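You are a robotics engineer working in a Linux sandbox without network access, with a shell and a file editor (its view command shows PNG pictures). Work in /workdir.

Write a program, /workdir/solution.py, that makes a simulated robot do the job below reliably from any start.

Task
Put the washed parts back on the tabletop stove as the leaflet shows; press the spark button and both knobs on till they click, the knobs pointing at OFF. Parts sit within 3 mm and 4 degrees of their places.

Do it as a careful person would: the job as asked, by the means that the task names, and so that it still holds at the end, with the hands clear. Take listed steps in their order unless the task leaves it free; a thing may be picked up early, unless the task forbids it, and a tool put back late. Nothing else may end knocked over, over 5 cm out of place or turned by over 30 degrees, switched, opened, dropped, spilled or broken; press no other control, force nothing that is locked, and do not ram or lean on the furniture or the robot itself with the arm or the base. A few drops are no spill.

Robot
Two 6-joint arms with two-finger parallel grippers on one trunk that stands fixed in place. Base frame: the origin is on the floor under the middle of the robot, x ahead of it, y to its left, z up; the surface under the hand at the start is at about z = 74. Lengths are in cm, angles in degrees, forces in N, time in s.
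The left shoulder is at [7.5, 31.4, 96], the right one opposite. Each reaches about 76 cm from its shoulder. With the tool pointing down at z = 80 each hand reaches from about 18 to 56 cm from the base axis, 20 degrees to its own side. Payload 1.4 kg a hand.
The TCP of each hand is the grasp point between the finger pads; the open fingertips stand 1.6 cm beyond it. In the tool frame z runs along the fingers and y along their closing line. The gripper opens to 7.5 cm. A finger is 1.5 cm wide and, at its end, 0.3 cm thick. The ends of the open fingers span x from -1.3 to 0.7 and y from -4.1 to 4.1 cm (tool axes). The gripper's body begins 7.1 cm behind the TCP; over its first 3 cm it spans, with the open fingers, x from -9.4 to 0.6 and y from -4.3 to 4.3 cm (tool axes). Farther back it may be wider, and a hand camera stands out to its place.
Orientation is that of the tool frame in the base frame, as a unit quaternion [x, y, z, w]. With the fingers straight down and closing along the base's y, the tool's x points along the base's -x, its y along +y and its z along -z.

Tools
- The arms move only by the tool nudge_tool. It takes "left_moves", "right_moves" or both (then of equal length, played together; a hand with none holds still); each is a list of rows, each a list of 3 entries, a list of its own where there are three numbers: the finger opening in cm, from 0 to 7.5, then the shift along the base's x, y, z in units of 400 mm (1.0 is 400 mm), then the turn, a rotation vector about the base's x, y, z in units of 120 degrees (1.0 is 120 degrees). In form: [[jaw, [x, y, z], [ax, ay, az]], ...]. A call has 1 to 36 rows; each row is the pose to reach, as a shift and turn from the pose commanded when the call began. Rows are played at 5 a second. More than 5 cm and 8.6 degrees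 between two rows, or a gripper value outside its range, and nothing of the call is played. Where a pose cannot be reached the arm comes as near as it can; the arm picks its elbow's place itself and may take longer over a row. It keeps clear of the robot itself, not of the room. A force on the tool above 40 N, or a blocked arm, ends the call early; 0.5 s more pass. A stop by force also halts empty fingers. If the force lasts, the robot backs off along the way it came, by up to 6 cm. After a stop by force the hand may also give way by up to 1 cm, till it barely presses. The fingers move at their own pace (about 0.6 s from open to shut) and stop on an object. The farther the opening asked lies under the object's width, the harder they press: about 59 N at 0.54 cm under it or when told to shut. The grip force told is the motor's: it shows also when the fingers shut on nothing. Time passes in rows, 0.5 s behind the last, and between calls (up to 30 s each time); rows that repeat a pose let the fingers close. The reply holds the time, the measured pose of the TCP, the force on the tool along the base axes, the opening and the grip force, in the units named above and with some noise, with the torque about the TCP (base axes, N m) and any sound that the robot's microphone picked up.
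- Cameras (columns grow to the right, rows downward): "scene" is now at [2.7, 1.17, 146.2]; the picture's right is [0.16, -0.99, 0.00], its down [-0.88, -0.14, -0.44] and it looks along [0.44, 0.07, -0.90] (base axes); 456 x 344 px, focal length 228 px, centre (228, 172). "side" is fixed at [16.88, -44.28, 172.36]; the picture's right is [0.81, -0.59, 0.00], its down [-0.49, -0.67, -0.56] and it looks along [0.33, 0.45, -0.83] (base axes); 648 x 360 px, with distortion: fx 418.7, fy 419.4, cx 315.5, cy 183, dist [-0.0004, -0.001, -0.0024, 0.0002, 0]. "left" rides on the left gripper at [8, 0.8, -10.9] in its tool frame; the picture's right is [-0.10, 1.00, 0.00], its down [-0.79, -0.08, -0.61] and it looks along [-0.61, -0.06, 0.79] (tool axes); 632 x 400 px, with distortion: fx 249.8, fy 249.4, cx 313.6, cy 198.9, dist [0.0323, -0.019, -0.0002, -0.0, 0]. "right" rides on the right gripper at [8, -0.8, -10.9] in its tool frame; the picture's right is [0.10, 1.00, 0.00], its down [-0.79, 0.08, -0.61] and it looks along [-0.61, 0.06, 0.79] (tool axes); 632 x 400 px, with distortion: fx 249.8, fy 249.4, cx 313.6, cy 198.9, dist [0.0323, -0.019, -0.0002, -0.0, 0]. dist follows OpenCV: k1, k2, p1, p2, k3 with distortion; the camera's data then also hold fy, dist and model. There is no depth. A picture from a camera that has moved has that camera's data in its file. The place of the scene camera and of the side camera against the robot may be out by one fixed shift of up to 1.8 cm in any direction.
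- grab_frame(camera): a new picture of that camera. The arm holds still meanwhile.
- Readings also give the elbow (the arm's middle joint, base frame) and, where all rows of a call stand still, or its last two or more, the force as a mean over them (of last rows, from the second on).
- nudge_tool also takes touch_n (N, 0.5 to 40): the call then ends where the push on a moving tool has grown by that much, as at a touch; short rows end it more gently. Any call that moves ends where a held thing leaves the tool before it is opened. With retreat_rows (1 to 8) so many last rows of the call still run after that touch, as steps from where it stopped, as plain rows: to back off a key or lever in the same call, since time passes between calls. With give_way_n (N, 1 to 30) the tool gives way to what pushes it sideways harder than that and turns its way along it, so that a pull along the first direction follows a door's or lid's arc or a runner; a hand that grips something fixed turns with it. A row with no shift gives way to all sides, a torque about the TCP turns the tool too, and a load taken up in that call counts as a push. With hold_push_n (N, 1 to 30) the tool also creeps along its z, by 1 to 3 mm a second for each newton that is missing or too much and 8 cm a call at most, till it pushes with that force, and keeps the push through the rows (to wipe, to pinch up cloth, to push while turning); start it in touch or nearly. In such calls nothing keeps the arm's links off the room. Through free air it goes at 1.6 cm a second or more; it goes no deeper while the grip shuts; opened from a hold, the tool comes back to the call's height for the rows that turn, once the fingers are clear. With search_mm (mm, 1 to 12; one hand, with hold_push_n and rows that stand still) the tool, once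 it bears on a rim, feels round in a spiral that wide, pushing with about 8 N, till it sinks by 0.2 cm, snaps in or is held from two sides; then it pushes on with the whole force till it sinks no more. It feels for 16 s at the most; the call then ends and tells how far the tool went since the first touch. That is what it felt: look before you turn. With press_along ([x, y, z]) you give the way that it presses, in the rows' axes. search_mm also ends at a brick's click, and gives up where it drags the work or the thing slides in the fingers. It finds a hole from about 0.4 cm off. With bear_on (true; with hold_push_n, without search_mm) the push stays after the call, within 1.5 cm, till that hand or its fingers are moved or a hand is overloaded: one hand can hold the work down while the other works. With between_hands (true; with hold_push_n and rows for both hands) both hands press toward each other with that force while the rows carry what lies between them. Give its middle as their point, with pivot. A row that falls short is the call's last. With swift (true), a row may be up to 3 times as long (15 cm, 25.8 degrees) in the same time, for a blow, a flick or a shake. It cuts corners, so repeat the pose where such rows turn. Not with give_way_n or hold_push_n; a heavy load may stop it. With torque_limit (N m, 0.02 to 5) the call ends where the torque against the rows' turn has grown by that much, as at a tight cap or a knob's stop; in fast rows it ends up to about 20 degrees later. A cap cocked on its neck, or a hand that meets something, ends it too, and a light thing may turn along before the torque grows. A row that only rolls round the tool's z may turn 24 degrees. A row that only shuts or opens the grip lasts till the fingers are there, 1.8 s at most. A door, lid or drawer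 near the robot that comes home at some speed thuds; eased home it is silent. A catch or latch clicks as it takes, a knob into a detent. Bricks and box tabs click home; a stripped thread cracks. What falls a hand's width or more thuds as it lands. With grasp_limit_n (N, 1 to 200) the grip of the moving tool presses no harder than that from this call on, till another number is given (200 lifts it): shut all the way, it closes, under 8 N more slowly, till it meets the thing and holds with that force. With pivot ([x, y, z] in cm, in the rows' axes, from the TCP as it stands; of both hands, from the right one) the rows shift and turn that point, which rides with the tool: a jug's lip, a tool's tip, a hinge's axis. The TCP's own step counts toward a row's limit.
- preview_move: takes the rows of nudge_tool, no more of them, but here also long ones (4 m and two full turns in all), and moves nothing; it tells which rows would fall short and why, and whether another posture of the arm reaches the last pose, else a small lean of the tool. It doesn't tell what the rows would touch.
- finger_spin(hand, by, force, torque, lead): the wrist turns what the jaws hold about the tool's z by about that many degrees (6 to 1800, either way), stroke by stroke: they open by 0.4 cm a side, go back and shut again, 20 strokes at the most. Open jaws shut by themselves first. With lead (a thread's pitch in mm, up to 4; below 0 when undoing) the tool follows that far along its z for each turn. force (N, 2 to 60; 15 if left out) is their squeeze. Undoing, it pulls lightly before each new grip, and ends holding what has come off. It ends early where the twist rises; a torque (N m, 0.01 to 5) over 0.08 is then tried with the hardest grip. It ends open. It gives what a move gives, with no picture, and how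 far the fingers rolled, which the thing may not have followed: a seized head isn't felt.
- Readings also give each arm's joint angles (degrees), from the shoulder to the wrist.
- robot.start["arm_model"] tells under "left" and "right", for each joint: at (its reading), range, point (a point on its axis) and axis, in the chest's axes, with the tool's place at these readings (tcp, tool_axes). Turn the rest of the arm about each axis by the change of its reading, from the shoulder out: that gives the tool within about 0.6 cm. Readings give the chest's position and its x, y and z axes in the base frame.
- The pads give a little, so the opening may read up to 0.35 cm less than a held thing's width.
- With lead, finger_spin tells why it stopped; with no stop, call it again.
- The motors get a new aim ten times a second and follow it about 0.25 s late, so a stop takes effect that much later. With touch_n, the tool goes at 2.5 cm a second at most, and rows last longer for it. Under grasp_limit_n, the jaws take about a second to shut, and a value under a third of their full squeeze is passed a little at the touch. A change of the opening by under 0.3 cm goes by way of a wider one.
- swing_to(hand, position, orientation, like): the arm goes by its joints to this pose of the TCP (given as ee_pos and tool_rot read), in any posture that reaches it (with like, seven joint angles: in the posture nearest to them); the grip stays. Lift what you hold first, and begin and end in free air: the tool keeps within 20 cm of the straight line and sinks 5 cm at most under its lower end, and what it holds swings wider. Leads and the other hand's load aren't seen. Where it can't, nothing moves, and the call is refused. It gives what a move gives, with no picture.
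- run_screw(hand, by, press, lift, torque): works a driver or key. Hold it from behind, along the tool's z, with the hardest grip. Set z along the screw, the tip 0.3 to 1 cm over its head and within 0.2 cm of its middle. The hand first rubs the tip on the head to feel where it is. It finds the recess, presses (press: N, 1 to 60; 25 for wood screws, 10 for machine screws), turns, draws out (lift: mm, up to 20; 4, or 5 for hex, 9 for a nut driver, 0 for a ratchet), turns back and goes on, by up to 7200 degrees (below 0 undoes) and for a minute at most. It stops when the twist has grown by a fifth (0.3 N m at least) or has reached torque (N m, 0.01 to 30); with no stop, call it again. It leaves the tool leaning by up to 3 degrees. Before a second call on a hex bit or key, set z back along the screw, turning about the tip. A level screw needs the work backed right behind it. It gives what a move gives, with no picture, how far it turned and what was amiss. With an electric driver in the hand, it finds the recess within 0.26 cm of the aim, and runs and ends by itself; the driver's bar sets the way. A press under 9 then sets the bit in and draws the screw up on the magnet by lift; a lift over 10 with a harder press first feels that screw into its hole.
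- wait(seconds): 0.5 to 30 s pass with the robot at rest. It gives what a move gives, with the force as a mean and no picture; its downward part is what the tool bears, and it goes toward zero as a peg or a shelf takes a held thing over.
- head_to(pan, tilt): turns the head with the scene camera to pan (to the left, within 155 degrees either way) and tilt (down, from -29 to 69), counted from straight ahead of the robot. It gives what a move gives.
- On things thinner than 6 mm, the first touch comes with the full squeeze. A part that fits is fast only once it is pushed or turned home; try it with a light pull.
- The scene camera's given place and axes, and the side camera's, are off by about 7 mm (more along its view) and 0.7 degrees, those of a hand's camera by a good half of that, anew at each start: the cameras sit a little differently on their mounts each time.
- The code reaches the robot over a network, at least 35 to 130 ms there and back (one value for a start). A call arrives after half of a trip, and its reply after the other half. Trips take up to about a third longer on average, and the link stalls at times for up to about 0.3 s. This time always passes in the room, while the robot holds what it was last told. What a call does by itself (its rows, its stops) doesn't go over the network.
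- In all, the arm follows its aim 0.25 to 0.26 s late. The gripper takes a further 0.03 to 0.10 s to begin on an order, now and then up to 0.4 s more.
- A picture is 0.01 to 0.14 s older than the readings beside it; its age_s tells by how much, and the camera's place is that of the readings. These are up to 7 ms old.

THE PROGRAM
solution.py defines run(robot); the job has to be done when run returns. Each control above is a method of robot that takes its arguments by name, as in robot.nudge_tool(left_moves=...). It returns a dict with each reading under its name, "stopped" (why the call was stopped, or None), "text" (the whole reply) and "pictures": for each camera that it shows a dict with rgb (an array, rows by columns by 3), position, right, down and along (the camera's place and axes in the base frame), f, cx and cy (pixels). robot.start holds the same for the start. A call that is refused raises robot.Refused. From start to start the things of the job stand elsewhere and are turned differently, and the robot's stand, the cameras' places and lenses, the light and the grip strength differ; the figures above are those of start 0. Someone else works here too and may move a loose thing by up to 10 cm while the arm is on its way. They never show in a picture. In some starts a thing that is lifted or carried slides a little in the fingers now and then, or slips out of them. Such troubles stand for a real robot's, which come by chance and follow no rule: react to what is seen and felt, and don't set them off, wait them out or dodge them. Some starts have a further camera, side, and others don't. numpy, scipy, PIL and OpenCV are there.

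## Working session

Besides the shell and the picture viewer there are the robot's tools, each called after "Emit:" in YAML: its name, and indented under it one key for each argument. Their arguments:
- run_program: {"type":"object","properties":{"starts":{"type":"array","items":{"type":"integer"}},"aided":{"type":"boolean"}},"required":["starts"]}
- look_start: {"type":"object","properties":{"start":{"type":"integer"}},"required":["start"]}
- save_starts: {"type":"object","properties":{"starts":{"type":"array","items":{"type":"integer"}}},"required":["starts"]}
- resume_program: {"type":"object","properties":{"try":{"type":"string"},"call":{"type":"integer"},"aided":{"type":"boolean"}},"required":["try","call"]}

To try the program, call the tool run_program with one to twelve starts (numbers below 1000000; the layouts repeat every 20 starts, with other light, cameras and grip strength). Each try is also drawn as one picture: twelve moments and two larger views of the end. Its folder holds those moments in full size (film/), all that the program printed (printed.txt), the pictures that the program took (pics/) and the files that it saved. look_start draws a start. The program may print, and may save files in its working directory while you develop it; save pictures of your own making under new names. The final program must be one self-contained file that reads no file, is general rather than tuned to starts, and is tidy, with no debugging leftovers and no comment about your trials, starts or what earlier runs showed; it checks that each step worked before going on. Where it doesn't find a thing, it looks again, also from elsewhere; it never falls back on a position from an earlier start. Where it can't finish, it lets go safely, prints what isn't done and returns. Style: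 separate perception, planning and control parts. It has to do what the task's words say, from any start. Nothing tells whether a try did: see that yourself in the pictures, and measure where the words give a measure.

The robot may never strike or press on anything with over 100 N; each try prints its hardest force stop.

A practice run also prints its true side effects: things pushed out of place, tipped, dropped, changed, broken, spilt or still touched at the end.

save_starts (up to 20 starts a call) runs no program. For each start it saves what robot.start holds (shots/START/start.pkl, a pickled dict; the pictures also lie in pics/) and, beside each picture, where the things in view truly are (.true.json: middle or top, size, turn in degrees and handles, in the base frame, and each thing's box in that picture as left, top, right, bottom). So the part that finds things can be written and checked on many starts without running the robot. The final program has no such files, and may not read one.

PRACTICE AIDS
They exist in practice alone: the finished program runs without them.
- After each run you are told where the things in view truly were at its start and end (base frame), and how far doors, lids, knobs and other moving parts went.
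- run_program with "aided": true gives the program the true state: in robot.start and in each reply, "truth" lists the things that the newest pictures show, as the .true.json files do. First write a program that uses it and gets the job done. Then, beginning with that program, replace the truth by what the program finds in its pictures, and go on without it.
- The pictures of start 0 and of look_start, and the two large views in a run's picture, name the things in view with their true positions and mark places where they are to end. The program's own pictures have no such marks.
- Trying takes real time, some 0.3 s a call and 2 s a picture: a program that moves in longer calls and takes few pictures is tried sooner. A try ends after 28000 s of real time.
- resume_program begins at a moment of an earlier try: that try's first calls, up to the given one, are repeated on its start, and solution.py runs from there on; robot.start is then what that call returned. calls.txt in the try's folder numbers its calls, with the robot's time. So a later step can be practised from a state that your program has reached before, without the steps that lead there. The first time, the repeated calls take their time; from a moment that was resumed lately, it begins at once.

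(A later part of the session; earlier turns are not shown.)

```bash
cd /workdir && cat src/a_*.py src/b_*.py src/c_*.py src/d_*.py
```

```text
"""Reassemble the tabletop stove in the order of its leaflet.

Lengths are in cm, angles in degrees unless a name says otherwise. A pose is a 4 x 4 matrix.
"""
from dataclasses import dataclass
from functools import cached_property, lru_cache

import cv2
import numpy as np
from scipy.spatial import ConvexHull
from scipy.spatial.transform import Rotation

# ======================================================================================
# Geometry
# ======================================================================================

UP = np.array([0.0, 0.0, 1.0])


def pose(rotation=np.eye(3), position=(0.0, 0.0, 0.0)):
    """One pose, or an array of poses."""
    T = np.zeros(np.broadcast_shapes(np.shape(rotation)[:-2], np.shape(position)[:-1]) + (4, 4))
    T[..., :3, :3], T[..., :3, 3], T[..., 3, 3] = rotation, position, 1.0
    return T


def turn(axis, degrees):
    """Rotation matrix about x (0), y (1) or z (2)."""
    c, s = np.cos(np.radians(degrees)), np.sin(np.radians(degrees))
    i, j = (axis + 1) % 3, (axis + 2) % 3
    R = np.eye(3)
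    R[i, i], R[i, j], R[j, i], R[j, j] = c, -s, s, c
    return R


def upright(x, y, z, yaw=0.0):
    return pose(turn(2, yaw), (x, y, z))


def shifted(T, offset):
    return pose(T[..., :3, :3], T[..., :3, 3] + offset)


def raised(T, height):
    return shifted(T, np.multiply.outer(height, UP))


def inverse(T):
    return pose(T[:3, :3].T, -T[:3, :3].T @ T[:3, 3])


def carry(T, points):
    return np.asarray(points, float) @ T[:3, :3].T + T[:3, 3]


def from_rotvec(radians):
    return Rotation.from_rotvec(np.reshape(radians, (-1, 3))).as_matrix().reshape(np.shape(radians) + (3,))


def to_rotvec(R):
    return Rotation.from_matrix(R).as_rotvec()


def displaced(T, step):
    """T turned about its own origin (radians, outer axes) and then shifted."""
    return pose(from_rotvec(step[..., :3]) @ T[..., :3, :3], T[..., :3, 3] + step[..., 3:])


def displacement(T, origin):
    """The step that takes `origin` to T; the inverse of displaced()."""
    return np.r_[to_rotvec(T[:3, :3] @ origin[:3, :3].T), T[:3, 3] - origin[:3, 3]]


def unit(v):
    return v / np.maximum(np.linalg.norm(v, axis=-1, keepdims=True), 1e-9)


def dot(a, b):
    return (a * b).sum(-1)


def wrap(degrees, period=360.0):
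    return (degrees + period / 2) % period - period / 2


def yaw_of(T):
    return np.degrees(np.arctan2(T[1, 0] - T[0, 1], T[0, 0] + T[1, 1]))


def lean_of(T):
    return np.degrees(np.arccos(np.clip(T[2, 2], -1, 1)))


def gap_between(a, b):
    """Horizontal distance between the origins of two poses."""
    return float(np.hypot(*(a[:2, 3] - b[:2, 3])))


def steps(start, end, longest):
    return np.linspace(start, end, int(np.ceil(abs(end - start) / longest)) + 1)


def grid(*axes):
    return np.stack(np.meshgrid(*axes, indexing='ij'), -1).reshape(-1, len(axes))


def circle(radius, z, count=12):
    angles = np.arange(count) * 2 * np.pi / count
    return np.c_[radius * np.cos(angles), radius * np.sin(angles), np.full(count, z)]


def spread(turn_deg, shift_cm):
    """Standard deviations of a pose: about x, y, z, then along x, y, z."""
    return np.r_[np.radians(np.broadcast_to(turn_deg, 3)), np.broadcast_to(shift_cm, 3)]


# ======================================================================================
# Shapes: solids with the edges that a camera sees on them
# ======================================================================================

class Drum:
    """An upright cylinder, with a bore or without."""

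    def __init__(self, radius, z0, z1, bore=0.0, at=(0.0, 0.0)):
        self.radius, self.z0, self.z1, self.bore, self.at = radius, z0, z1, bore, np.array(at)

    def blocks(self, points, eye):
        """For each point, whether the solid stands between it and the eye."""
        ray = eye - points
        rise = np.where(np.abs(ray[:, 2]) < 1e-9, 1e-9, ray[:, 2])
        ta, tb = (self.z0 - points[:, 2]) / rise, (self.z1 - points[:, 2]) / rise
        t0, t1 = np.maximum(np.minimum(ta, tb), 0), np.minimum(np.maximum(ta, tb), 1)
        start, flat = points[:, :2] - self.at, ray[:, :2]
        nearest = np.clip(-(start * flat).sum(1) / np.maximum((flat * flat).sum(1), 1e-9), t0, t1)
        r0, r1, least = (np.hypot(*(start + t[:, None] * flat).T) for t in (t0, t1, nearest))
        return (t0 < t1) & (least < self.radius) & (np.maximum(r0, r1) > self.bore)

    def surface(self, spacing):
        rings = []
        for r in steps(self.bore, self.radius, spacing):
            a = steps(0, 2 * np.pi, spacing / max(r, spacing))
            for z in steps(self.z0, self.z1, spacing) if r == self.radius else (self.z0, self.z1):
                rings.append(np.c_[r * np.cos(a), r * np.sin(a), 0 * a] + [*self.at, z])
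        return np.vstack(rings)


class Block:
    """The convex hull of some corners."""

    def __init__(self, corners, grow=0.0):
        hull = ConvexHull(corners)
        self.triangles = hull.points[hull.simplices]
        self.planes = np.unique(hull.equations.round(6), axis=0) - [0, 0, 0, grow]

    def blocks(self, points, eye):
        a = points @ self.planes[:, :3].T + self.planes[:, 3]
        b = self.planes[:, :3] @ eye + self.planes[:, 3]
        t = a / np.where(np.abs(a - b) < 1e-9, 1e-9, a - b)
        enter = np.where(a > 0, np.where(b > 0, 2.0, t), 0.0).max(1)
        leave = np.where((a <= 0) & (b > 0), t, 1.0).min(1)
        return enter < leave

    def surface(self, spacing):
        patches = []
        for a, b, c in self.triangles:
            longest = np.linalg.norm([a - b, b - c, c - a], axis=1).max()
            shares = grid(*[steps(0, 1, spacing / longest)] * 2)
            patches.append(a + shares[shares.sum(1) < 1.0001] @ [b - a, c - a])
        points = np.vstack(patches)
        sparse = np.unique((points / spacing).round(), axis=0, return_index=True)[1]
        return np.vstack([points[sparse], np.unique(self.triangles.reshape(-1, 3), axis=0)])


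class Shape:
    """Sample points on the edges of a body, and the solids that hide things behind it.

    An edge lies between two faces and may be rounded. `tone` says how the body compares with
    its background along its outline: darker (-1), lighter (1) or either (0).
    """

    SKIN = 0.03

    def __init__(self, tone=0, spacing=0.25):
        self.tone, self.spacing = tone, spacing
        self.solids, self.marks = [], []
        self.edges = np.zeros((0, 18))

    def _add(self, centre, tangent, face0, face1, rounding, length, side=0, weight=1.0, tone=None,
             crease=1.0):
        n = len(centre)
        vectors = [np.broadcast_to(v, (n, 3)) for v in (centre, tangent, face0, face1)]
        numbers = [rounding, side, weight, self.tone if tone is None else tone, length / n, crease]
        self.edges = np.vstack([self.edges, np.hstack(vectors + [np.tile(numbers, (n, 1))])])
        return self

    def rim(self, radius, z, facing0, facing1, at, **look):
        """A circular edge; its faces look outward (0), up (90), inward (180) or down (-90)."""
        n = int(np.clip(2 * np.pi * radius / self.spacing, 16, 96))
        a = np.linspace(0, 2 * np.pi, n, endpoint=False) + 0.01
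        out = np.c_[np.cos(a), np.sin(a), np.zeros(n)]
        f0, f1 = (np.cos(f) * out + np.sin(f) * UP for f in np.radians([facing0, facing1]))
        return self._add(radius * out + [*at, z], np.cross(UP, out), f0, f1, 0.0, 2 * np.pi * radius, **look)

    def line(self, start, end, face0, face1, rounding=0.0, spacing=None, **look):
        start, end, f0, f1 = (np.array(v, float) for v in (start, end, face0, face1))
        length = np.linalg.norm(end - start)
        n = int(max(2, length / (spacing or self.spacing)))
        centre = start + np.outer((np.arange(n) + 0.5) / n, end - start)
        f0, f1 = unit(f0), unit(f1)
        return self._add(centre - rounding * (f0 + f1) / (1 + f0 @ f1), unit(end - start), f0, f1,
                         rounding, length, **look)

    def flanks(self, radius, z0, z1, at, **look):
        """The two outlines of a cylinder's wall."""
        n = int(max(2, (z1 - z0) / self.spacing))
        axis = np.array([[*at, z] for z in z0 + (z1 - z0) * (np.arange(n) + 0.5) / n])
        for side in (-1, 1):
            self._add(axis, UP, UP, UP, radius, z1 - z0, side, **look)
        return self

    def lathe(self, profile, at=(0.0, 0.0), **look):
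        """A turned body. Its section runs anticlockwise through (radius, z, weight as a crease)."""
        r, z, crease = np.array(profile, float).T
        r_next, z_next = np.roll(r, -1), np.roll(z, -1)
        facing = np.degrees(np.arctan2(r - r_next, z_next - z))
        for i in np.flatnonzero(r):
            self.rim(r[i], z[i], facing[i - 1], facing[i], at, crease=crease[i], **look)
            if abs(facing[i]) < 12 and z_next[i] - z[i] > 0.4:
                self.flanks((r[i] + r_next[i]) / 2, z[i], z_next[i], at, **look)
        levels = np.unique(z)
        for z0, z1 in zip(levels, levels[1:]):
            outer, inner = (np.flatnonzero((a <= z0) & (b >= z1))[0] for a, b in ((z, z_next), (z_next, z)))
            radius = np.interp([z0, z1], [z[outer], z_next[outer]], [r[outer], r_next[outer]]).min()
            bore = np.interp([z0, z1], [z_next[inner], z[inner]], [r_next[inner], r[inner]]).max()
            if radius - bore > 2 * self.SKIN:
                self.solids.append(Drum(radius - self.SKIN, z0 + self.SKIN, z1 - self.SKIN,
                                        bore and bore + self.SKIN, at))
        return self

    def prism(self, outline, thickness, frame, rounding=0.0, **look):
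        """A convex outline (x, z; anticlockwise) drawn out along y, then placed by `frame`."""
        outline = np.array(outline, float)
        along = np.roll(outline, -1, 0) - outline
        faces = np.c_[along[:, 1], np.zeros(len(outline)), -along[:, 0]] @ frame[:3, :3].T
        sides = [carry(frame, np.insert(outline, 1, s * thickness / 2, 1)) for s in (-1, 1)]
        for i in range(len(outline)):
            self.line(sides[0][i], sides[1][i], faces[i - 1], faces[i], rounding, **look)
            for s, corners in zip((-1, 1), sides):
                self.line(corners[i - 1], corners[i], faces[i - 1], s * frame[:3, 1], rounding,
                          **look)
        self.solids.append(Block(np.vstack(sides), -self.SKIN - 0.35 * rounding))
        return self

    def blocks(self, points, eye):
        hidden = np.zeros(len(points), bool)
        for solid in self.solids:
            hidden |= solid.blocks(points, eye)
        return hidden

    @cached_property
    def cloud(self):
        """Points all over the solids."""
        return np.vstack([solid.surface(0.4) for solid in self.solids])

    def facing(self, eye):
        """The edges that face an eye at this place in the shape's frame."""
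        e = self.edges
        centre, tangent, face0, face1 = e[:, 0:3], e[:, 3:6], e[:, 6:9], e[:, 9:12]
        rounding, side, weight, tone, length, crease = e[:, 12:].T
        sight = unit(eye - centre)
        seen0, seen1 = (face0 * sight).sum(1) > 0, (face1 * sight).sum(1) > 0
        outline = (seen0 != seen1) | (side != 0)
        middle, grazing = unit(face0 + face1), unit(np.cross(tangent, sight))
        grazing *= np.where(side != 0, side, np.sign((grazing * middle).sum(1)))[:, None]
        points = centre + rounding[:, None] * np.where(outline[:, None], grazing, middle)
        weight = weight * np.where(outline, 1.0, crease)
        keep = np.flatnonzero((outline | (seen0 & seen1)) & (weight > 0))
        keep = keep[~self.blocks(points[keep], eye)]
        return Edges(points[keep], tangent[keep], grazing[keep], weight[keep],
                     (tone * outline)[keep], length[keep], keep)


@dataclass
class Edges:
    """Edge points of one shape as seen from one place, in the shape's frame."""
    points: np.ndarray
    tangent: np.ndarray
    outward: np.ndarray
    weight: np.ndarray
    tone: np.ndarray
    length: np.ndarray
    index: np.ndarray

    def only(self, keep):
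        return Edges(*(values[keep] for values in vars(self).values()))


# ======================================================================================
# Models of the gripper, the stove and its parts
# ======================================================================================

TABLE, BOARD_TOP, STOVE_TOP = 74.0, 74.6, 80.6
STOVE_HALF, BOARD_HALF = np.array([13.0, 19.0]), np.array([17.5, 13.5])
BURNER_X, STEM_X, SIDE_Y = 3.97, -8.84, 9.51    # on the stove's top: x to its back, y to its left
FULL_OPENING = 7.5


def box(xs, ys, zs):
    return [(x, y, z) for x in xs for y in ys for z in zs]


def pointing(yaw, tilt=0.0):
    """Tool rotation: fingers down, camera behind them as seen along yaw, leaning on by tilt."""
    return turn(2, yaw) @ turn(1, 180.0 - tilt)


def gripper_shape(hand, opening):
    """The fingers' outline and the solids of the whole gripper, in the tool's frame."""
    shape = Shape(tone=-1, spacing=0.3)
    plate_side = 1 if hand == 'left' else -1
    for side in (1, -1):
        def at(*corners):
            return np.array(corners) * [1, side, 1] + [0, side * opening / 2, 0]

        tip, knee, root, pad, heel, back, top = at(
            (0.615, 0.293, 1.6), (0.652, 0.753, -1.143), (0.65, 2.13, -4.4), (0.615, 0.0, 1.6),
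            (-0.478, 0.0, 1.63), (-1.763, 0.0, 0.218), (-4.975, 0.215, -3.372))
        inner, front = [0, -side, 0], [1, 0, 0]
        shape.line(tip, knee, front, [-1, side, 0]).line(knee, root, front, [-1, side, 0])
        shape.line(pad, tip, front, UP, spacing=0.1).line(pad, heel, inner, UP, spacing=0.2)
        shape.line(heel, back, inner, [-1, 0, 1]).line(back, top, inner, [-1, 0, 1])
        waist = [(0.64, 0.0, -1.13), (0.64, 0.75, -1.13), (-2.93, 0.08, -1.13), (-2.93, 0.75, -1.13)]
        end = [(0.61, 0.0, 1.6), (0.61, 0.28, 1.6), (-0.47, 0.0, 1.62), (-0.47, 0.28, 1.62),
               (-1.73, 0.0, 0.19), (-1.73, 0.5, 0.19)]
        base = [(0.66, 2.55, -5.3), (0.66, 2.6, -7.2), (0.66, 0.1, -7.2), (-8.4, 0.45, -7.2),
                (-8.4, 2.6, -7.2), (-6.7, 2.55, -5.3)]
        shape.solids += [Block(at(*end, *waist), 0.08), Block(at(*waist, *base), 0.12)]
        if side == plate_side:
            shape.solids.append(Block(at(*box((-9.4, 0.7), (-3.4, 2.8), (-8.4, -6.2)))))
    shape.solids.append(Block(box((-9.4, 0.7), (-4.5, 4.5), (-18.0, -7.0))))
    return shape


def finger_outline(hand, opening):
    shape = gripper_shape(hand, opening)
    shape.solids = []
    return shape


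@lru_cache(None)
def gripper_cloud(hand, opening, spacing=1.0):
    """Points on the gripper and its camera, with the room that each of them should keep."""
    lens = pose(turn(1, -37.5), (8.0, 0.8 if hand == 'left' else -0.8, -10.9))
    camera = Block(carry(lens, box((-1.1, 1.1), (-1.6, 1.6), (-2.2, 0.0))))
    stalk = Block(box((0.0, 8.0), (-0.4, 0.4), (-12.4, -11.6)))
    points = np.vstack([solid.surface(spacing) for solid in [*gripper_shape(hand, opening).solids, camera, stalk]])
< truncated lines 357-370 >
... (jet - 0.17, 2.07, 0), (0, 2.07, 0)],
                    (BURNER_X, y))
        shape.marks += [(-5.13, y + 0.085, 0.72, 1.9), (-6.183, y, 0.6, 0.9),    # OFF and its arrow
                        (-8.82, y + 3.426, 0.9, 1.2), (-11.879, y, 0.7, 1.4)]    # HI and LO
    for y in (-SIDE_Y, 0, SIDE_Y):
        shape.lathe([(0, 0, 0), (0.4, 0, 1), (0.4, 0.915, 0), (0.21, 1.215, 0), (0, 1.215, 0)], (STEM_X, y))
    shape.marks.append((-11.314, 0.061, 0.8, 2.5))    # SPARK
    shape.solids.append(Block(box((-half_x, half_x), (-half_y, half_y), (TABLE - STOVE_TOP, 0)), -0.4))
    return shape


def sheet_shape(half_x, half_y, thickness):
    """A flat rectangle whose face is the plane z = 0."""
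    shape = Shape(tone=1, spacing=1.0)
    for side in (1, -1):
        x, y = side * half_x, side * half_y
        shape.line([x, -half_y, 0], [x, half_y, 0], UP, [side, 0, 0])
        shape.line([-half_x, y, 0], [half_x, y, 0], UP, [0, side, 0])
    shape.solids.append(Block(box((-half_x, half_x), (-half_y, half_y), (-thickness, 0)), -0.05))
    return shape


def pan_shape():
    return Shape(spacing=0.4).lathe([(3.116, 0, 1), (7.14, 0, 1), (7.206, 1.409, 0.5), (6.912, 1.409, 0.5),
                                     (6.7, 0.31, 0), (3.116, 0.31, 0.3)])


def head_shape(radius, boss, bore):
    return Shape(spacing=0.2).lathe([
        (0, 0, 0), (radius, 0, 1), (radius, 1.425, 0.3), (radius - 0.1, 1.523, 0.3), (boss, 1.523, 0.5),
        (boss, 1.79, 0), (boss - 0.19, 2.126, 0.5), (bore, 2.126, 1), (bore, 1.7, 0), (0, 1.7, 0)])


def ring_shape(radius, bore):
    return Shape(spacing=0.2).lathe([(bore, 0, 1), (radius, 0, 1), (radius, 1.28, 0), (bore, 1.28, 0.5)])


def cap_shape(radius):
    return Shape(tone=-1, spacing=0.2).lathe([
        (0, 0, 0), (radius - 1.1, 0, 0), (radius - 1.0, 0.56, 0), (radius, 0.56, 1), (radius, 1.19, 0),
        (0.6 * radius, 1.32, 0), (0, 1.4, 0)])


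def support_foot():
    return Shape(tone=-1, spacing=0.4).lathe([(5.974, 0, 0), (6.752, 0, 0), (6.752, 0.548, 0), (5.974, 0.548, 0)])


def support_shape():
    shape = support_foot()
    for yaw in (0, 90, 180, 270):
        frame = upright(0, 0, 0, yaw)
        shape.prism([(6.032, 0.35), (6.68, 0.35), (6.684, 4.22), (5.815, 4.22)], 0.557, frame, crease=0)
        shape.prism([(3.992, 4.023), (6.687, 4.023), (6.687, 5.067), (6.438, 5.345), (3.326, 5.345),
                     (3.326, 4.688)], 0.569, frame, crease=0)
    return shape


def knob_foot():
    return Shape(tone=-1, spacing=0.2).lathe([(0, 0, 0), (1.905, 0, 1), (1.905, 1.08, 0), (1.705, 1.33, 0),
                                              (0, 1.33, 0)])


def knob_shape():
    """The knob, with its white pointer along x."""
    shape = knob_foot()
    shape.prism([(-1.688, 1.03), (1.688, 1.03), (1.688, 2.774), (-1.688, 2.774)], 1.179, np.eye(4), 0.354,
                crease=0)
    pointer = [(0.212, -0.158, 2.774), (1.561, -0.158, 2.774), (1.561, 0.158, 2.774), (0.212, 0.158, 2.774)]
    for i in range(4):
        shape.line(pointer[i - 1], pointer[i], UP, UP, spacing=0.15)
    return shape


def button_shape():
    return Shape(spacing=0.15).lathe([(0, 0, 0), (1.097, 0, 1), (1.097, 1.773, 0), (0.899, 1.971, 0),
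                                      (0, 1.971, 0)])


GREY = [(0.76, 1.08), (0.78, 1.08)]    # ranges of green to red, and of blue to green
BRASS = [(0.55, 1.02), (0.0, 0.76)]
RED = [(0.0, 0.55), (0.0, 2.0)]


@dataclass
class Paint:
    """The colours by which a part is told from others of a like outline."""
    colour: list
    face: tuple                   # radius and height of a circle that has this colour
    shade: float = np.inf         # its greatest brightness against the ground around
    spot: tuple = (0, 0, 0)       # a telling point
    contrast: tuple = None        # the range of that point's brightness against the face


@dataclass(eq=False)
class Kind:
    """A kind of part. Its frame has its origin in the middle of its foot."""
    name: str
    shape: Shape
    paint: Paint
    radius: float
    height: float
    width: float          # of what the fingers pinch
    tips: tuple           # heights for the fingertips, the best first
    pinches: tuple = ((0, 0, 0, 0),)    # heading, x, y, and the change of x with the tool's lean
    period: float = 0     # the turn that brings it onto itself; 0 if it is round
    foot: Shape = None    # the round portion of a part that is not round
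    hollow: float = None  # the height for fingertips that catch in its bore

    @property
    def opening(self):
        return min(self.width + 1.8, FULL_OPENING)

    def doubt(self, turn_deg, shift_cm):
        """A covariance of the part's pose; a round part needs none about its own axis."""
        return np.diag(spread((turn_deg, turn_deg, min(2 * turn_deg, 6) if self.period else 0.01), shift_cm) ** 2)

    @cached_property
    def turns(self):
        return np.array([upright(0, 0, 0, yaw) for yaw in np.arange(0, 360, self.period or 10)])

    @cached_property
    def grips(self):
        """Poses of the tool in the part's frame, and what each costs for being shallow or short.

        At the end of the arm's reach a disc may be pinched short of its middle.
        """
        rows = []
        for tilt in (*range(-10, 45, 5), 45, 47.5, 50, 52.5, 55, 60, 65):
            sine = np.sin(np.radians(tilt))
            shorts = (0, 0.7, 1.3) if self.width > 4 and 40 <= tilt <= 55 else (0,)
            for heading, x, y, slide in self.pinches:
                R = pointing(heading, tilt)
                contact = R @ [0.5 * sine, 0, 1.6]
                lowest = min(R[2] @ [0.615, 0, 1.6], R[2] @ [-0.478, 0, 1.63])
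                rows += [(pose(R, (x + slide * sine - short - contact[0], y - contact[1], tip - lowest)),
                          2 * (tip - self.tips[0]) + 1.5 * short ** 2) for tip in self.tips for short in shorts]
        return [np.array(column) for column in zip(*rows)]


STOVE = stove_shape()
BOARD = sheet_shape(*BOARD_HALF, BOARD_TOP - TABLE)
LEAFLET = sheet_shape(15.0, 21.5, 0.3)

PAN = Kind('drip pan', pan_shape(), Paint(GREY, (5.0, 0.31)),
           7.21, 1.41, 0.3, (0.5, 0.75), ((0, 0, 7.05, 0), (0, 0, -7.05, 0)))
LARGE_HEAD = Kind('large burner head', head_shape(2.815, 1.924, 1.009),
                  Paint(GREY, (2.3, 1.52), spot=(0, 0, 1.9), contrast=(0, 0.68)),
                  2.82, 2.13, 5.6, (0.4, 0.6, 0.8), hollow=1.6)
SMALL_HEAD = Kind('small burner head', head_shape(2.165, 1.268, 0.705),
                  Paint(GREY, (1.65, 1.52), spot=(0, 0, 2.0), contrast=(0, 0.68)),
                  2.17, 2.13, 4.3, (0.4, 0.6, 0.8), hollow=1.7)
LARGE_RING = Kind('large flame ring', ring_shape(2.88, 1.965), Paint(BRASS, (2.35, 1.3)),
                  2.88, 1.3, 5.8, (0.25, 0.5, 0.75), hollow=0.4)
SMALL_RING = Kind('small flame ring', ring_shape(2.247, 1.324), Paint(BRASS, (1.75, 1.3)),
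                  2.25, 1.3, 4.5, (0.25, 0.5, 0.75), hollow=0.5)
LARGE_CAP = Kind('large burner cap', cap_shape(2.911), Paint(GREY, (1.9, 1.3), 0.72, (0, 0, 1.4), (0.75, 1.7)),
                 2.91, 1.4, 5.8, (0.55, 0.75))
SMALL_CAP = Kind('small burner cap', cap_shape(2.25), Paint(GREY, (1.4, 1.3), 0.72, (0, 0, 1.4), (0.75, 1.7)),
                 2.25, 1.4, 4.5, (0.55, 0.75))
SUPPORT = Kind('pan support', support_shape(), Paint(GREY, (6.36, 0.55), 0.85),
               6.75, 5.35, 0.57, (3.3,), ((180, 5.2, 0, -1.2), (0, 4.6, 0, 1.2)), 90, support_foot())
KNOB = Kind('stove knob', knob_shape(), Paint(GREY, (1.35, 1.33), 1.05, (0.9, 0, 2.77), (1.45, np.inf)),
            1.9, 2.77, 1.18, (1.65,), ((0, 0, 0, 0), (180, 0, 0, 0)), 360, knob_foot())
BUTTON = Kind('spark button', button_shape(), Paint(RED, (0.5, 1.97)), 1.1, 1.97, 2.2, (0.7,))
KINDS = (PAN, SUPPORT, LARGE_HEAD, SMALL_HEAD, LARGE_RING, SMALL_RING, LARGE_CAP, SMALL_CAP, KNOB, BUTTON)


@dataclass(eq=False)
class Place:
    """Where a part belongs on the stove."""
    name: str
    kind: Kind
    local: np.ndarray
    depth: float          # how far the part goes down over what receives it
    stop: float           # how far short of that it may stop while it is held
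    clicks: bool = False


def leaflet_places():
    """The places in the leaflet's order; the large burner is the left one."""
    sides = (('left', SIDE_Y), ('right', -SIDE_Y))
    layers = [((PAN, PAN), 0.0, 0, 0.81, 0.3), ((LARGE_HEAD, SMALL_HEAD), 0.81, 0, 1.26, 0.35),
              ((LARGE_RING, SMALL_RING), 2.34, 0, 0.7, 0.3), ((LARGE_CAP, SMALL_CAP), 3.08, 0, 0.6, 0.4),
              ((SUPPORT, SUPPORT), 0.3, 45, 1.1, 0.35)]
    places = [Place(f'{side} {kind.name}', kind, upright(BURNER_X, y, z, yaw), depth, stop)
              for kinds, z, yaw, depth, stop in layers for kind, (side, y) in zip(kinds, sides)]
    places += [Place(f'{side} {KNOB.name}', KNOB, upright(STEM_X, y, 0.03), 1.2, 0.7, True) for side, y in sides]
    return places + [Place(BUTTON.name, BUTTON, upright(STEM_X, 0, 0.03), 1.2, 0.7, True)]


PLACES = leaflet_places()


# ======================================================================================
# Model of an arm: its kinematics, and how far the hand truly is from its readings
# ======================================================================================

HANDS = ('left', 'right')
SHOULDER = {'left': np.array([6.0, 30.0, 96.0]), 'right': np.array([6.0, -30.0, 96.0])}
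UPPER_ARM, FOREARM, FOREARM_BEND = 26.4, np.hypot(6.0, 24.5), np.arctan2(6.0, 24.5)
WRIST = np.array([-4.4, 0.0, -16.63])    # in the tool's frame
JOINT_RANGE = np.array([[-148, 148], [-88, 118], [2, 154], [-88, 88], [2, 178], [-118, 118]])


class Posture:
    """The joints that put the tool at a pose, or at each pose of an array."""

    def __init__(self, hand, T):
        x, z = T[..., :3, 0], T[..., :3, 2]
        wrist = T[..., :3, :3] @ WRIST + T[..., :3, 3]
        away = wrist - SHOULDER[hand]
        out = unit(away * [1, 1, 0])
        across = np.cross(UP, out)
        link = unit(z - dot(z, across)[..., None] * across)
        bend_axis = np.cross(across, link) * -1
        shoulder, knuckle = SHOULDER[hand] + 2.0 * out, wrist - 7.4 * link
        far, high = dot(knuckle - shoulder, out), (knuckle - shoulder)[..., 2]
        span = np.hypot(far, high)
        fold = np.arccos(np.clip((span ** 2 - UPPER_ARM ** 2 - FOREARM ** 2) / (2 * UPPER_ARM * FOREARM), -1, 1))
        lift = np.arctan2(far, high) - np.arctan2(FOREARM * np.sin(fold), UPPER_ARM + FOREARM * np.cos(fold))
        pitch = np.arctan2(dot(link, out), link[..., 2]) % (2 * np.pi)
        elbow = shoulder + UPPER_ARM * (np.sin(lift)[..., None] * out + np.cos(lift)[..., None] * UP)
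        self.out = out
        self.joints = np.degrees(np.stack([
            np.arctan2(out[..., 1], out[..., 0]), lift, fold + FOREARM_BEND,
            pitch - lift - fold - FOREARM_BEND, np.arccos(-dot(z, across)),
            np.arctan2(dot(x, np.cross(bend_axis, z)), -dot(x, bend_axis))], -1))
        self.slack = UPPER_ARM + FOREARM - span
        self.leeway = np.minimum(self.joints - JOINT_RANGE[:, 0], JOINT_RANGE[:, 1] - self.joints).min(-1)
        self.hinges = [(SHOULDER[hand], UP), (shoulder, across), (elbow, across), (knuckle, across),
                       (wrist, bend_axis), (wrist, z)]

    def possible(self, leeway=1.5, slack=0.1):
        return (self.leeway > leeway) & (self.slack > slack)


class ArmError:
    """A Kalman filter on what parts the true pose of a hand from its reading.

    Its state holds, six numbers each: the joints' zero errors, the place of the arm, the place
    of the tool on the wrist, the joints' play, their sag, and a rest that fades as the hand moves.
    """

    REST = spread(0.12, 0.06)

    def __init__(self, hand):
        self.hand = hand
        self.state = np.r_[np.zeros(6), 0, -0.01, 0, 0, 0, 0, 0, 0.003, 0, 0.04, 0, -0.2,
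                           -0.085, -0.025, 0, 0, -0.05, -0.01, 0, 0, 0, 0.06, 0.05, 0.07, np.zeros(6)]
        self.covariance = np.diag(np.r_[
            1.0, 1.0, 1.0, 3.0, 3.0, 3.0, spread((0.3, 0.2, 1.2), (1.4, 1.4, 0.4)), spread(0.15, 0.07),
            [0.03] * 6, 0, 0.005, 0.005, 0.04, 0.04, 0.04, self.REST] ** 2)
        self.play = np.zeros(6)
        self.reading = None

    def follow(self, reading):
        """Take note of the hand's newest reading."""
        if self.reading is not None:
            before, now = (Posture(self.hand, T).joints for T in (self.reading, reading))
            self.play = np.clip(self.play + (now - before) / 0.15, -1, 1)
            step = displacement(reading, self.reading)
            self.unsettle(np.linalg.norm(step[3:]) / 25 + np.linalg.norm(step[:3]))
        self.reading = reading

    def unsettle(self, amount):
        keep = np.r_[np.ones(30), np.full(6, np.exp(-amount))]
        self.state = self.state * keep
        self.covariance = self.covariance * np.outer(keep, keep)
        self.covariance[30:, 30:] += np.diag((1 - keep[30:] ** 2) * self.REST ** 2)

    def allow_for_flex(self):
        """The arm bears on something and may be bent by it."""
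        self.covariance[30:, 30:] += np.diag(spread(0.8, 0.35) ** 2)

    def design(self, T):
        """How each number of the state displaces a hand that reads T."""
        tcp, hinges = T[..., :3, 3], Posture(self.hand, T).hinges
        weight_at = 0.6 * hinges[-1][0] + 0.4 * tcp
        joints, moments = np.zeros(T.shape[:-2] + (6, 6)), np.zeros(T.shape[:-2] + (1, 6))
        for i, (point, axis) in enumerate(hinges):
            joints[..., :3, i], joints[..., 3:, i] = np.radians(axis), np.radians(np.cross(axis, tcp - point))
            moments[..., 0, i] = dot(np.cross(UP, weight_at - point), axis)
        rest, tool = np.eye(6) + 0 * joints, 0 * joints
        base = rest.copy()
        base[..., 3:, :3] = np.cross((tcp - [40, 5, 80])[..., None, :], np.eye(3))
        tool[..., :3, :3] = tool[..., 3:, 3:] = T[..., :3, :3]
        return np.concatenate([joints, base, tool, joints * self.play, joints * moments, rest], -1)

    def true_pose(self):
        return displaced(self.reading, self.design(self.reading) @ self.state)

    def uncertainty(self):
        design = self.design(self.reading)
        return design @ self.covariance @ design.T

    def reading_for(self, T):
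        reading = T
        for _ in range(3):
            reading = displaced(T, -self.design(reading) @ self.state)
        return reading

    def learn(self, found, information):
        """Take in a fit of the true pose that had true_pose() and uncertainty() as its prior."""
        design, before = self.design(self.reading), self.uncertainty()
        gain = self.covariance @ design.T @ np.linalg.inv(before)
        after = np.linalg.inv(np.linalg.inv(before) + information)
        self.state = self.state + gain @ (displacement(found, self.reading) - design @ self.state)
        self.covariance = self.covariance - gain @ (before - after) @ gain.T
```

```bash
cd /workdir && sed -n 50,80p src/c_models.py; cat src/e_*.py
```

```text
    return shape


@lru_cache(None)
def gripper_cloud(hand, opening, spacing=1.0):
    """Points on the gripper and its camera, with the room that each of them should keep."""
    lens = pose(turn(1, -37.5), (8.0, 0.8 if hand == 'left' else -0.8, -10.9))
    camera = Block(carry(lens, box((-1.1, 1.1), (-1.6, 1.6), (-2.2, 0.0))))
    stalk = Block(box((0.0, 8.0), (-0.4, 0.4), (-12.4, -11.6)))
    points = np.vstack([solid.surface(spacing) for solid in [*gripper_shape(hand, opening).solids, camera, stalk]])
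    points = points[points[:, 2] > -14]
    return points, 0.12 + 0.035 * (1.6 - points[:, 2])


def stove_shape():
    shape = Shape(tone=-1)
    (half_x, half_y), seat = STOVE_HALF, 0.81
    for side, jet in ((1, 1.005), (-1, 0.703)):
        x, y = side * half_x, side * half_y
        shape.line([x, 1 - half_y, 0], [x, half_y - 1, 0], UP, [side, 0, 0], 0.89, 1.0, tone=1, crease=0)
        shape.line([1 - half_x, y, 0], [half_x - 1, y, 0], UP, [0, side, 0], 0.89, 1.0, tone=1, crease=0)
        y = side * SIDE_Y
        shape.lathe([(0, 0, 0), (3, 0, 1), (3, 0.46, 0), (2.79, seat, 0), (0, seat, 0)], (BURNER_X, y))
        shape.lathe([(0, seat, 0), (jet, seat, 1), (jet, 1.7, 0), (jet - 0.17, 2.07, 0), (0, 2.07, 0)],
                    (BURNER_X, y))
        shape.marks += [(-5.13, y + 0.085, 0.72, 1.9), (-6.183, y, 0.6, 0.9),    # OFF and its arrow
                        (-8.82, y + 3.426, 0.9, 1.2), (-11.879, y, 0.7, 1.4)]    # HI and LO
    for y in (-SIDE_Y, 0, SIDE_Y):
        shape.lathe([(0, 0, 0), (0.4, 0, 1), (0.4, 0.915, 0), (0.21, 1.215, 0), (0, 1.215, 0)], (STEM_X, y))
    shape.marks.append((-11.314, 0.061, 0.8, 2.5))    # SPARK
    shape.solids.append(Block(box((-half_x, half_x), (-half_y, half_y), (TABLE - STOVE_TOP, 0)), -0.4))
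# ======================================================================================
# Perception: pictures, and fitting shapes to their edges
# ======================================================================================

class View:
    """A picture with its lens, the camera's best known pose and what hides things in it."""

    def __init__(self, picture):
        self.picture, self.rgb = picture, picture['rgb']
        self.height, self.width = self.rgb.shape[:2]
        self.focal = np.array([picture['f'], picture.get('fy', picture['f'])])
        self.centre = np.array([picture['cx'], picture['cy']])
        self.distortion = np.array(picture.get('dist', np.zeros(5)), float)
        axes = np.c_[picture['right'], picture['down'], picture['along']]
        self.stated = pose(Rotation.from_matrix(axes).as_matrix(), picture['position'])
        self.camera = self.stated
        self.screens = []    # (shape, pose in the camera's frame): the gripper

    @cached_property
    def light(self):
        """The picture in linear light, in which blur leaves an edge in its place."""
        return (255 * np.linspace(0, 1, 256) ** 2.2).astype(np.float32)[self.rgb]

    def greenness(self):
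        """The same view in grey, light where green outweighs red."""
        red, green, _ = cv2.split(cv2.GaussianBlur(self.rgb.astype(np.float32), (0, 0), 0.6))
        grey = np.clip(120 + 500 * (green - red) / (green + red + 40), 90, 160).astype(np.uint8)
        view = View({**self.picture, 'rgb': np.dstack([grey] * 3)})
        view.camera, view.screens = self.camera, self.screens
        return view

    def pixels(self, points):
        """Pixels of points given in the camera's frame."""
        xy = points[..., :2] / np.maximum(points[..., 2:], 0.5)
        k1, k2, p1, p2, _ = self.distortion
        x, y = xy[..., 0], xy[..., 1]
        r2 = np.minimum(x * x + y * y, 2.6)
        gain = 1 + r2 * (k1 + k2 * r2)
        bent = np.stack([x * gain + 2 * p1 * x * y + p2 * (r2 + 2 * x * x),
                         y * gain + 2 * p2 * x * y + p1 * (r2 + 2 * y * y)], -1)
        return bent * self.focal + self.centre

    def project(self, points):
        return self.pixels(carry(inverse(self.camera), points))

    def inside(self, pixels, border=3):
        return ((pixels > border) & (pixels < [self.width - 1 - border, self.height - 1 - border])).all(-1)

    def sample(self, pixels):
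        maps = pixels.astype(np.float32).reshape(len(pixels), -1, 2)
        values = cv2.remap(self.light, maps, None, cv2.INTER_CUBIC, borderMode=cv2.BORDER_REPLICATE)
        return np.maximum(values, 0).reshape(pixels.shape[:-1] + (3,))

    def open_to(self, points, others=()):
        """Which points (camera frame) are in the picture and hidden by nothing."""
        free = self.inside(self.pixels(points)) & (points[:, 2] > 1)
        for shape, T in [*self.screens, *others]:
            if free.any():
                back = inverse(T)
                free[free] = ~shape.blocks(carry(back, points[free]), back[:3, 3])
        return free

    def colour(self, points, others=()):
        """The median colour at these points (base frame); not a number if most of them are hidden."""
        to_camera = inverse(self.camera)
        points = carry(to_camera, points)
        free = self.open_to(points, [(shape, to_camera @ T) for shape, T in others])
        if free.mean() < 0.4:
            return np.full(3, np.nan)
        return np.median((self.sample(self.pixels(points[free])) / 255) ** (1 / 2.2), axis=0) + 0.03

    def edges_of(self, shape, T, others=()):
        """Visible edges of a shape at pose T in the camera's frame."""
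        edges = shape.facing(inverse(T)[:3, 3])
        return edges.only(self.open_to(carry(T, edges.points), others))

    def trace(self, edges, T):
        """Pixels of edge points, outward normals there, and pixels of edge for each point."""
        points = carry(T, edges.points)
        pixels = self.pixels(points)
        along = (self.pixels(points + 0.01 * edges.tangent @ T[:3, :3].T) - pixels) / 0.01
        out = self.pixels(points + 0.01 * edges.outward @ T[:3, :3].T) - pixels
        normal = unit(along)[:, ::-1] * [1, -1]
        normal *= np.where((normal * out).sum(1) < 0, -1, 1)[:, None]
        return pixels, normal, np.linalg.norm(along, axis=1) * edges.length

    def contrast(self, pixels, normal, tone, offsets):
        """Edge strength at evenly spaced offsets along the normals: absolute and relative."""
        step = offsets[1] - offsets[0]
        half = max(1, round(0.7 / step))
        wide = np.r_[offsets[0] + step * np.arange(-half, 0), offsets,
                     offsets[-1] + step * np.arange(1, half + 1)]
        line = pixels[:, None] + wide[:, None] * normal[:, None]
        aside = 1.2 * (normal[:, ::-1] * [1, -1])[:, None]
        colour = (self.sample(line) + self.sample(line + aside) + self.sample(line - aside)) / 3
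        change = (colour[:, 2 * half:] - colour[:, :-2 * half]) / (2 * half * step)
        grey = change.mean(2)
        hue = change - grey[..., None]
        strength = np.sqrt(np.where(grey * tone[:, None] > 0, 0.25 * grey, grey) ** 2 + 2 * dot(hue, hue))
        return strength, strength / (2.2 * (colour[:, half:-half].mean(2) + 3.5))

    def match(self, pixels, normal, tone, reach):
        """Offset of the picture's edge from each point along its normal, and its clarity.

        A slope that goes on for 3 pixels on both sides is the border of a shadow and doesn't count.
        """
        step = 0.5 if reach < 5 else 1.0
        far, wide = round(3 / step), np.arange(-reach - 3, reach + 3 + step / 2, step)
        strength, relative = self.contrast(pixels, normal, tone, wide)
        offsets = wide[far:-far]
        far_before, before, here, after, far_after = (strength[:, far + i:len(wide) - far + i]
                                                      for i in (-far, -1, 0, 1, far))
        sharpness = np.clip((0.7 - np.minimum(far_before, far_after) / (here + 1e-6)) / 0.3, 0, 1)
        clarity = np.where((here >= before) & (here > after), sharpness * clearness(relative[:, far:-far]), 0)
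        merit = clarity * here ** 0.3 * np.exp(-0.7 * (offsets / reach) ** 2)
        at = np.arange(len(pixels)), merit.argmax(1)
        bend = np.minimum(before[at] - 2 * here[at] + after[at], -1e-6)
        fine = np.clip(0.5 * (before[at] - after[at]) / bend, -0.5, 0.5)
        return offsets[at[1]] + step * fine, clarity[at]

    @cached_property
    def edge_map(self):
        """For each pixel: its edge as a doubled angle, scaled by clearness, and the grey slope."""
        smooth = cv2.GaussianBlur(self.rgb.astype(np.float32), (0, 0), 1.2)
        gx, gy = (cv2.Sobel(smooth, -1, *order) / 8 for order in ((1, 0), (0, 1)))
        grey_x, grey_y = gx.mean(2), gy.mean(2)
        gx, gy = (np.dstack([grey, 1.4 * (g - grey[..., None])]) for g, grey in ((gx, grey_x), (gy, grey_y)))
        doubled = np.dstack([dot(gx, gx) - dot(gy, gy), 2 * dot(gx, gy)])
        relative = np.linalg.norm(doubled, axis=2) ** 0.5 / (smooth.mean(2) + 30)
        return np.dstack([unit(doubled) * clearness(1.3 * relative)[..., None], grey_x, grey_y]).astype(np.float32)

    def agreement(self, pixels, normal, tone):
        """From 0 to 1: how well the picture bears out edges at these pixels (trials x points)."""
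        found = cv2.remap(self.edge_map, pixels.astype(np.float32), None, cv2.INTER_NEAREST)
        nx, ny = normal.T.astype(np.float32)
        aligned = np.maximum(found[..., 0] * (nx * nx - ny * ny) + found[..., 1] * (2 * nx * ny), 0)
        return np.where((found[..., 2] * nx + found[..., 3] * ny) * tone > 0, 0.2 * aligned, aligned)

    def find_mark(self, T, mark, others=()):
        """The middle of a printed mark (x, y, half sizes) on the plane z = 0 of frame T."""
        x, y, half_x, half_y = mark
        xs, ys = np.meshgrid(x + np.linspace(-half_x, half_x, 24), y + np.linspace(-half_y, half_y, 56),
                             indexing='ij')
        grid = carry(T, np.stack([xs, ys, np.zeros_like(xs)], -1))
        if not self.open_to(grid[[0, 12, -1]][:, [0, 14, 28, 42, -1]].reshape(-1, 3), others).all():
            return None
        patch = self.sample(self.pixels(grid))[..., 1]
        paper = np.linspace(patch[:2].mean(0), patch[-2:].mean(0), 24)
        ink = np.clip(1 - patch / (paper + 1), 0, 1)
        if ink.max() < 0.22 or ink[:, [0, -1]].max() > 0.35 * ink.max():
            return None
        ink = np.clip(ink - 0.1 * ink.max(), 0, None)
        return self.pixels((grid * ink[..., None]).sum((0, 1)) / ink.sum())


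def clearness(relative):
    """From 0 for grain to 1 for a plain edge."""
    return relative ** 2 / (relative ** 2 + 0.03 ** 2)


@dataclass
class Fit:
    pose: np.ndarray          # of the shape, in the base frame
    covariance: np.ndarray    # of that pose, as for displaced()
    information: np.ndarray   # what the picture alone tells about it
    support: float            # share of the visible edges that the picture bears out
    seen: float               # pixels of visible edge


def fit_pose(view, bodies, guess, sigma, reaches=(6, 4, 2.5, 2, 2), others=(), start=None):
    """Fit rigidly joined bodies [(shape, pose in the joint frame)] to the picture.

    `guess` is the expected pose of the joint frame, `sigma` its spread (or covariance), and
    `others` are further (shape, pose) in the base frame that may stand in the way.
    """
    prior = np.linalg.inv(sigma) if np.ndim(sigma) == 2 else np.diag(np.asarray(sigma) ** -2.0)
    to_camera = inverse(view.camera)
    screens = [(shape, to_camera @ T) for shape, T in others]
    T = guess if start is None else start
    information, support, seen = np.zeros((6, 6)), 0.0, 0.0
    for reach in reaches:
        rows = measure_edges(view, bodies, to_camera @ T, screens, reach)
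        if rows is None:
            return Fit(T, np.linalg.inv(prior), np.zeros((6, 6)), 0.0, 0.0)
        points, normal, target, weight, clarity = rows
        for _ in range(3):
            world = carry(T, points)
            pixels = view.project(world)
            miss = ((target - pixels) * normal).sum(1)
            slope = np.stack([((view.project(world + 0.01 * axis) - pixels) * normal).sum(1) / 0.01
                              for axis in np.eye(3)], 1)
            J = np.c_[np.cross(world - T[:3, 3], slope), slope]
            inlier = 1 / (1 + (miss / max(0.6, 0.35 * reach)) ** 2) ** 2
            w = weight * clarity * inlier / 0.5 ** 2
            information = J.T @ (J * w[:, None])
            T = displaced(T, np.linalg.solve(information + prior,
                                             J.T @ (w * miss) - prior @ displacement(T, guess)))
        seen = 8 * weight.sum()
        support = (weight * clarity / (1 + (miss / 1.2) ** 4)).sum() / weight.sum()
    return Fit(T, np.linalg.inv(information + prior), information, float(support), float(seen))


def measure_edges(view, bodies, T, screens, reach):
    """Where the picture shows the bodies' edges and marks; T and screens in the camera's frame."""
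    placed = [(shape, T @ local) for shape, local in bodies]
    rows = []
    for i, (shape, local) in enumerate(bodies):
        others = placed[:i] + placed[i + 1:] + screens
        edges = view.edges_of(shape, placed[i][1], others)
        if len(edges.points):
            pixels, normal, extent = view.trace(edges, placed[i][1])
            offset, clarity = view.match(pixels, normal, edges.tone, reach)
            rows.append((carry(local, edges.points), normal, pixels + offset[:, None] * normal,
                         edges.weight * np.minimum(extent / 8, 1), clarity))
        for mark in shape.marks if reach < 5 else ():
            found = view.find_mark(placed[i][1], mark, others)
            if found is not None:
                rows.append((carry(local, [[*mark[:2], 0]] * 2), np.eye(2), np.array([found] * 2),
                             np.full(2, 3.0), np.ones(2)))
    return [np.concatenate(column) for column in zip(*rows)] if rows else None


def outline_of(view, bodies, T, others, count):
    """Some visible edge points of bodies at T: in their joint frame, with normals and tones."""
    to_camera = inverse(view.camera)
    placed = [(shape, to_camera @ T @ local) for shape, local in bodies]
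    screens = [(shape, to_camera @ where) for shape, where in others]
    rows = []
    for i, (shape, local) in enumerate(bodies):
        edges = view.edges_of(shape, placed[i][1], placed[:i] + placed[i + 1:] + screens)
        _, normal, extent = view.trace(edges, placed[i][1])
        rows.append((carry(local, edges.points), normal, edges.tone, edges.weight * extent))
    points, normal, tone, weight = (np.concatenate(column) for column in zip(*rows))
    if weight.sum() < 12:
        return None
    chosen = np.searchsorted(np.cumsum(weight), (np.arange(count) + 0.5) / count * weight.sum())
    return points[chosen], normal[chosen], tone[chosen]


def search_pose(view, bodies, guess, sigma, others=(), tries=3):
    """Like fit_pose(), for a guess that may be out by many pixels."""
    covariance = sigma if np.ndim(sigma) == 2 else np.diag(np.asarray(sigma) ** 2)
    outline = outline_of(view, bodies, guess, others, 120)
    if outline is None:
        return fit_pose(view, bodies, guess, covariance, others=others)
    points, normal, tone = outline
    random = np.random.default_rng(0)
    root, to_camera = np.linalg.cholesky(covariance), inverse(view.camera)

    def rate(draws):
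        steps = draws @ root.T
        turns = to_camera[:3, :3] @ Rotation.from_rotvec(steps[:, :3]).as_matrix() @ guess[:3, :3]
        seen = points @ turns.transpose(0, 2, 1) + carry(to_camera, guess[:3, 3] + steps[:, 3:])[:, None]
        pixels = view.pixels(seen.astype(np.float32))
        return view.agreement(pixels, normal, tone).mean(1) - 0.004 * dot(draws, draws), pixels

    draws = 1.3 * random.normal(size=(3000, 6))
    for width in (0.4, 0.15):
        best = draws[np.argsort(-rate(draws)[0])[:30]]
        draws = np.vstack([best, np.repeat(best, 40, 0) + width * random.normal(size=(1200, 6))])
    merit, pixels = rate(draws)
    fits = []
    while len(fits) < tries and merit.max() > 0 and not any(fit.support > 0.85 for fit in fits):
        i = merit.argmax()
        merit[np.linalg.norm(pixels - pixels[i], axis=2).mean(1) < 3] = 0
        fits.append(fit_pose(view, bodies, guess, covariance, (6, 4, 2.5, 2, 2), others,
                             displaced(guess, root @ draws[i])))
    fits.append(fit_pose(view, bodies, guess, covariance, others=others))
    return max(fits, key=lambda fit: fit.support * min(fit.seen / 30, 1))
```

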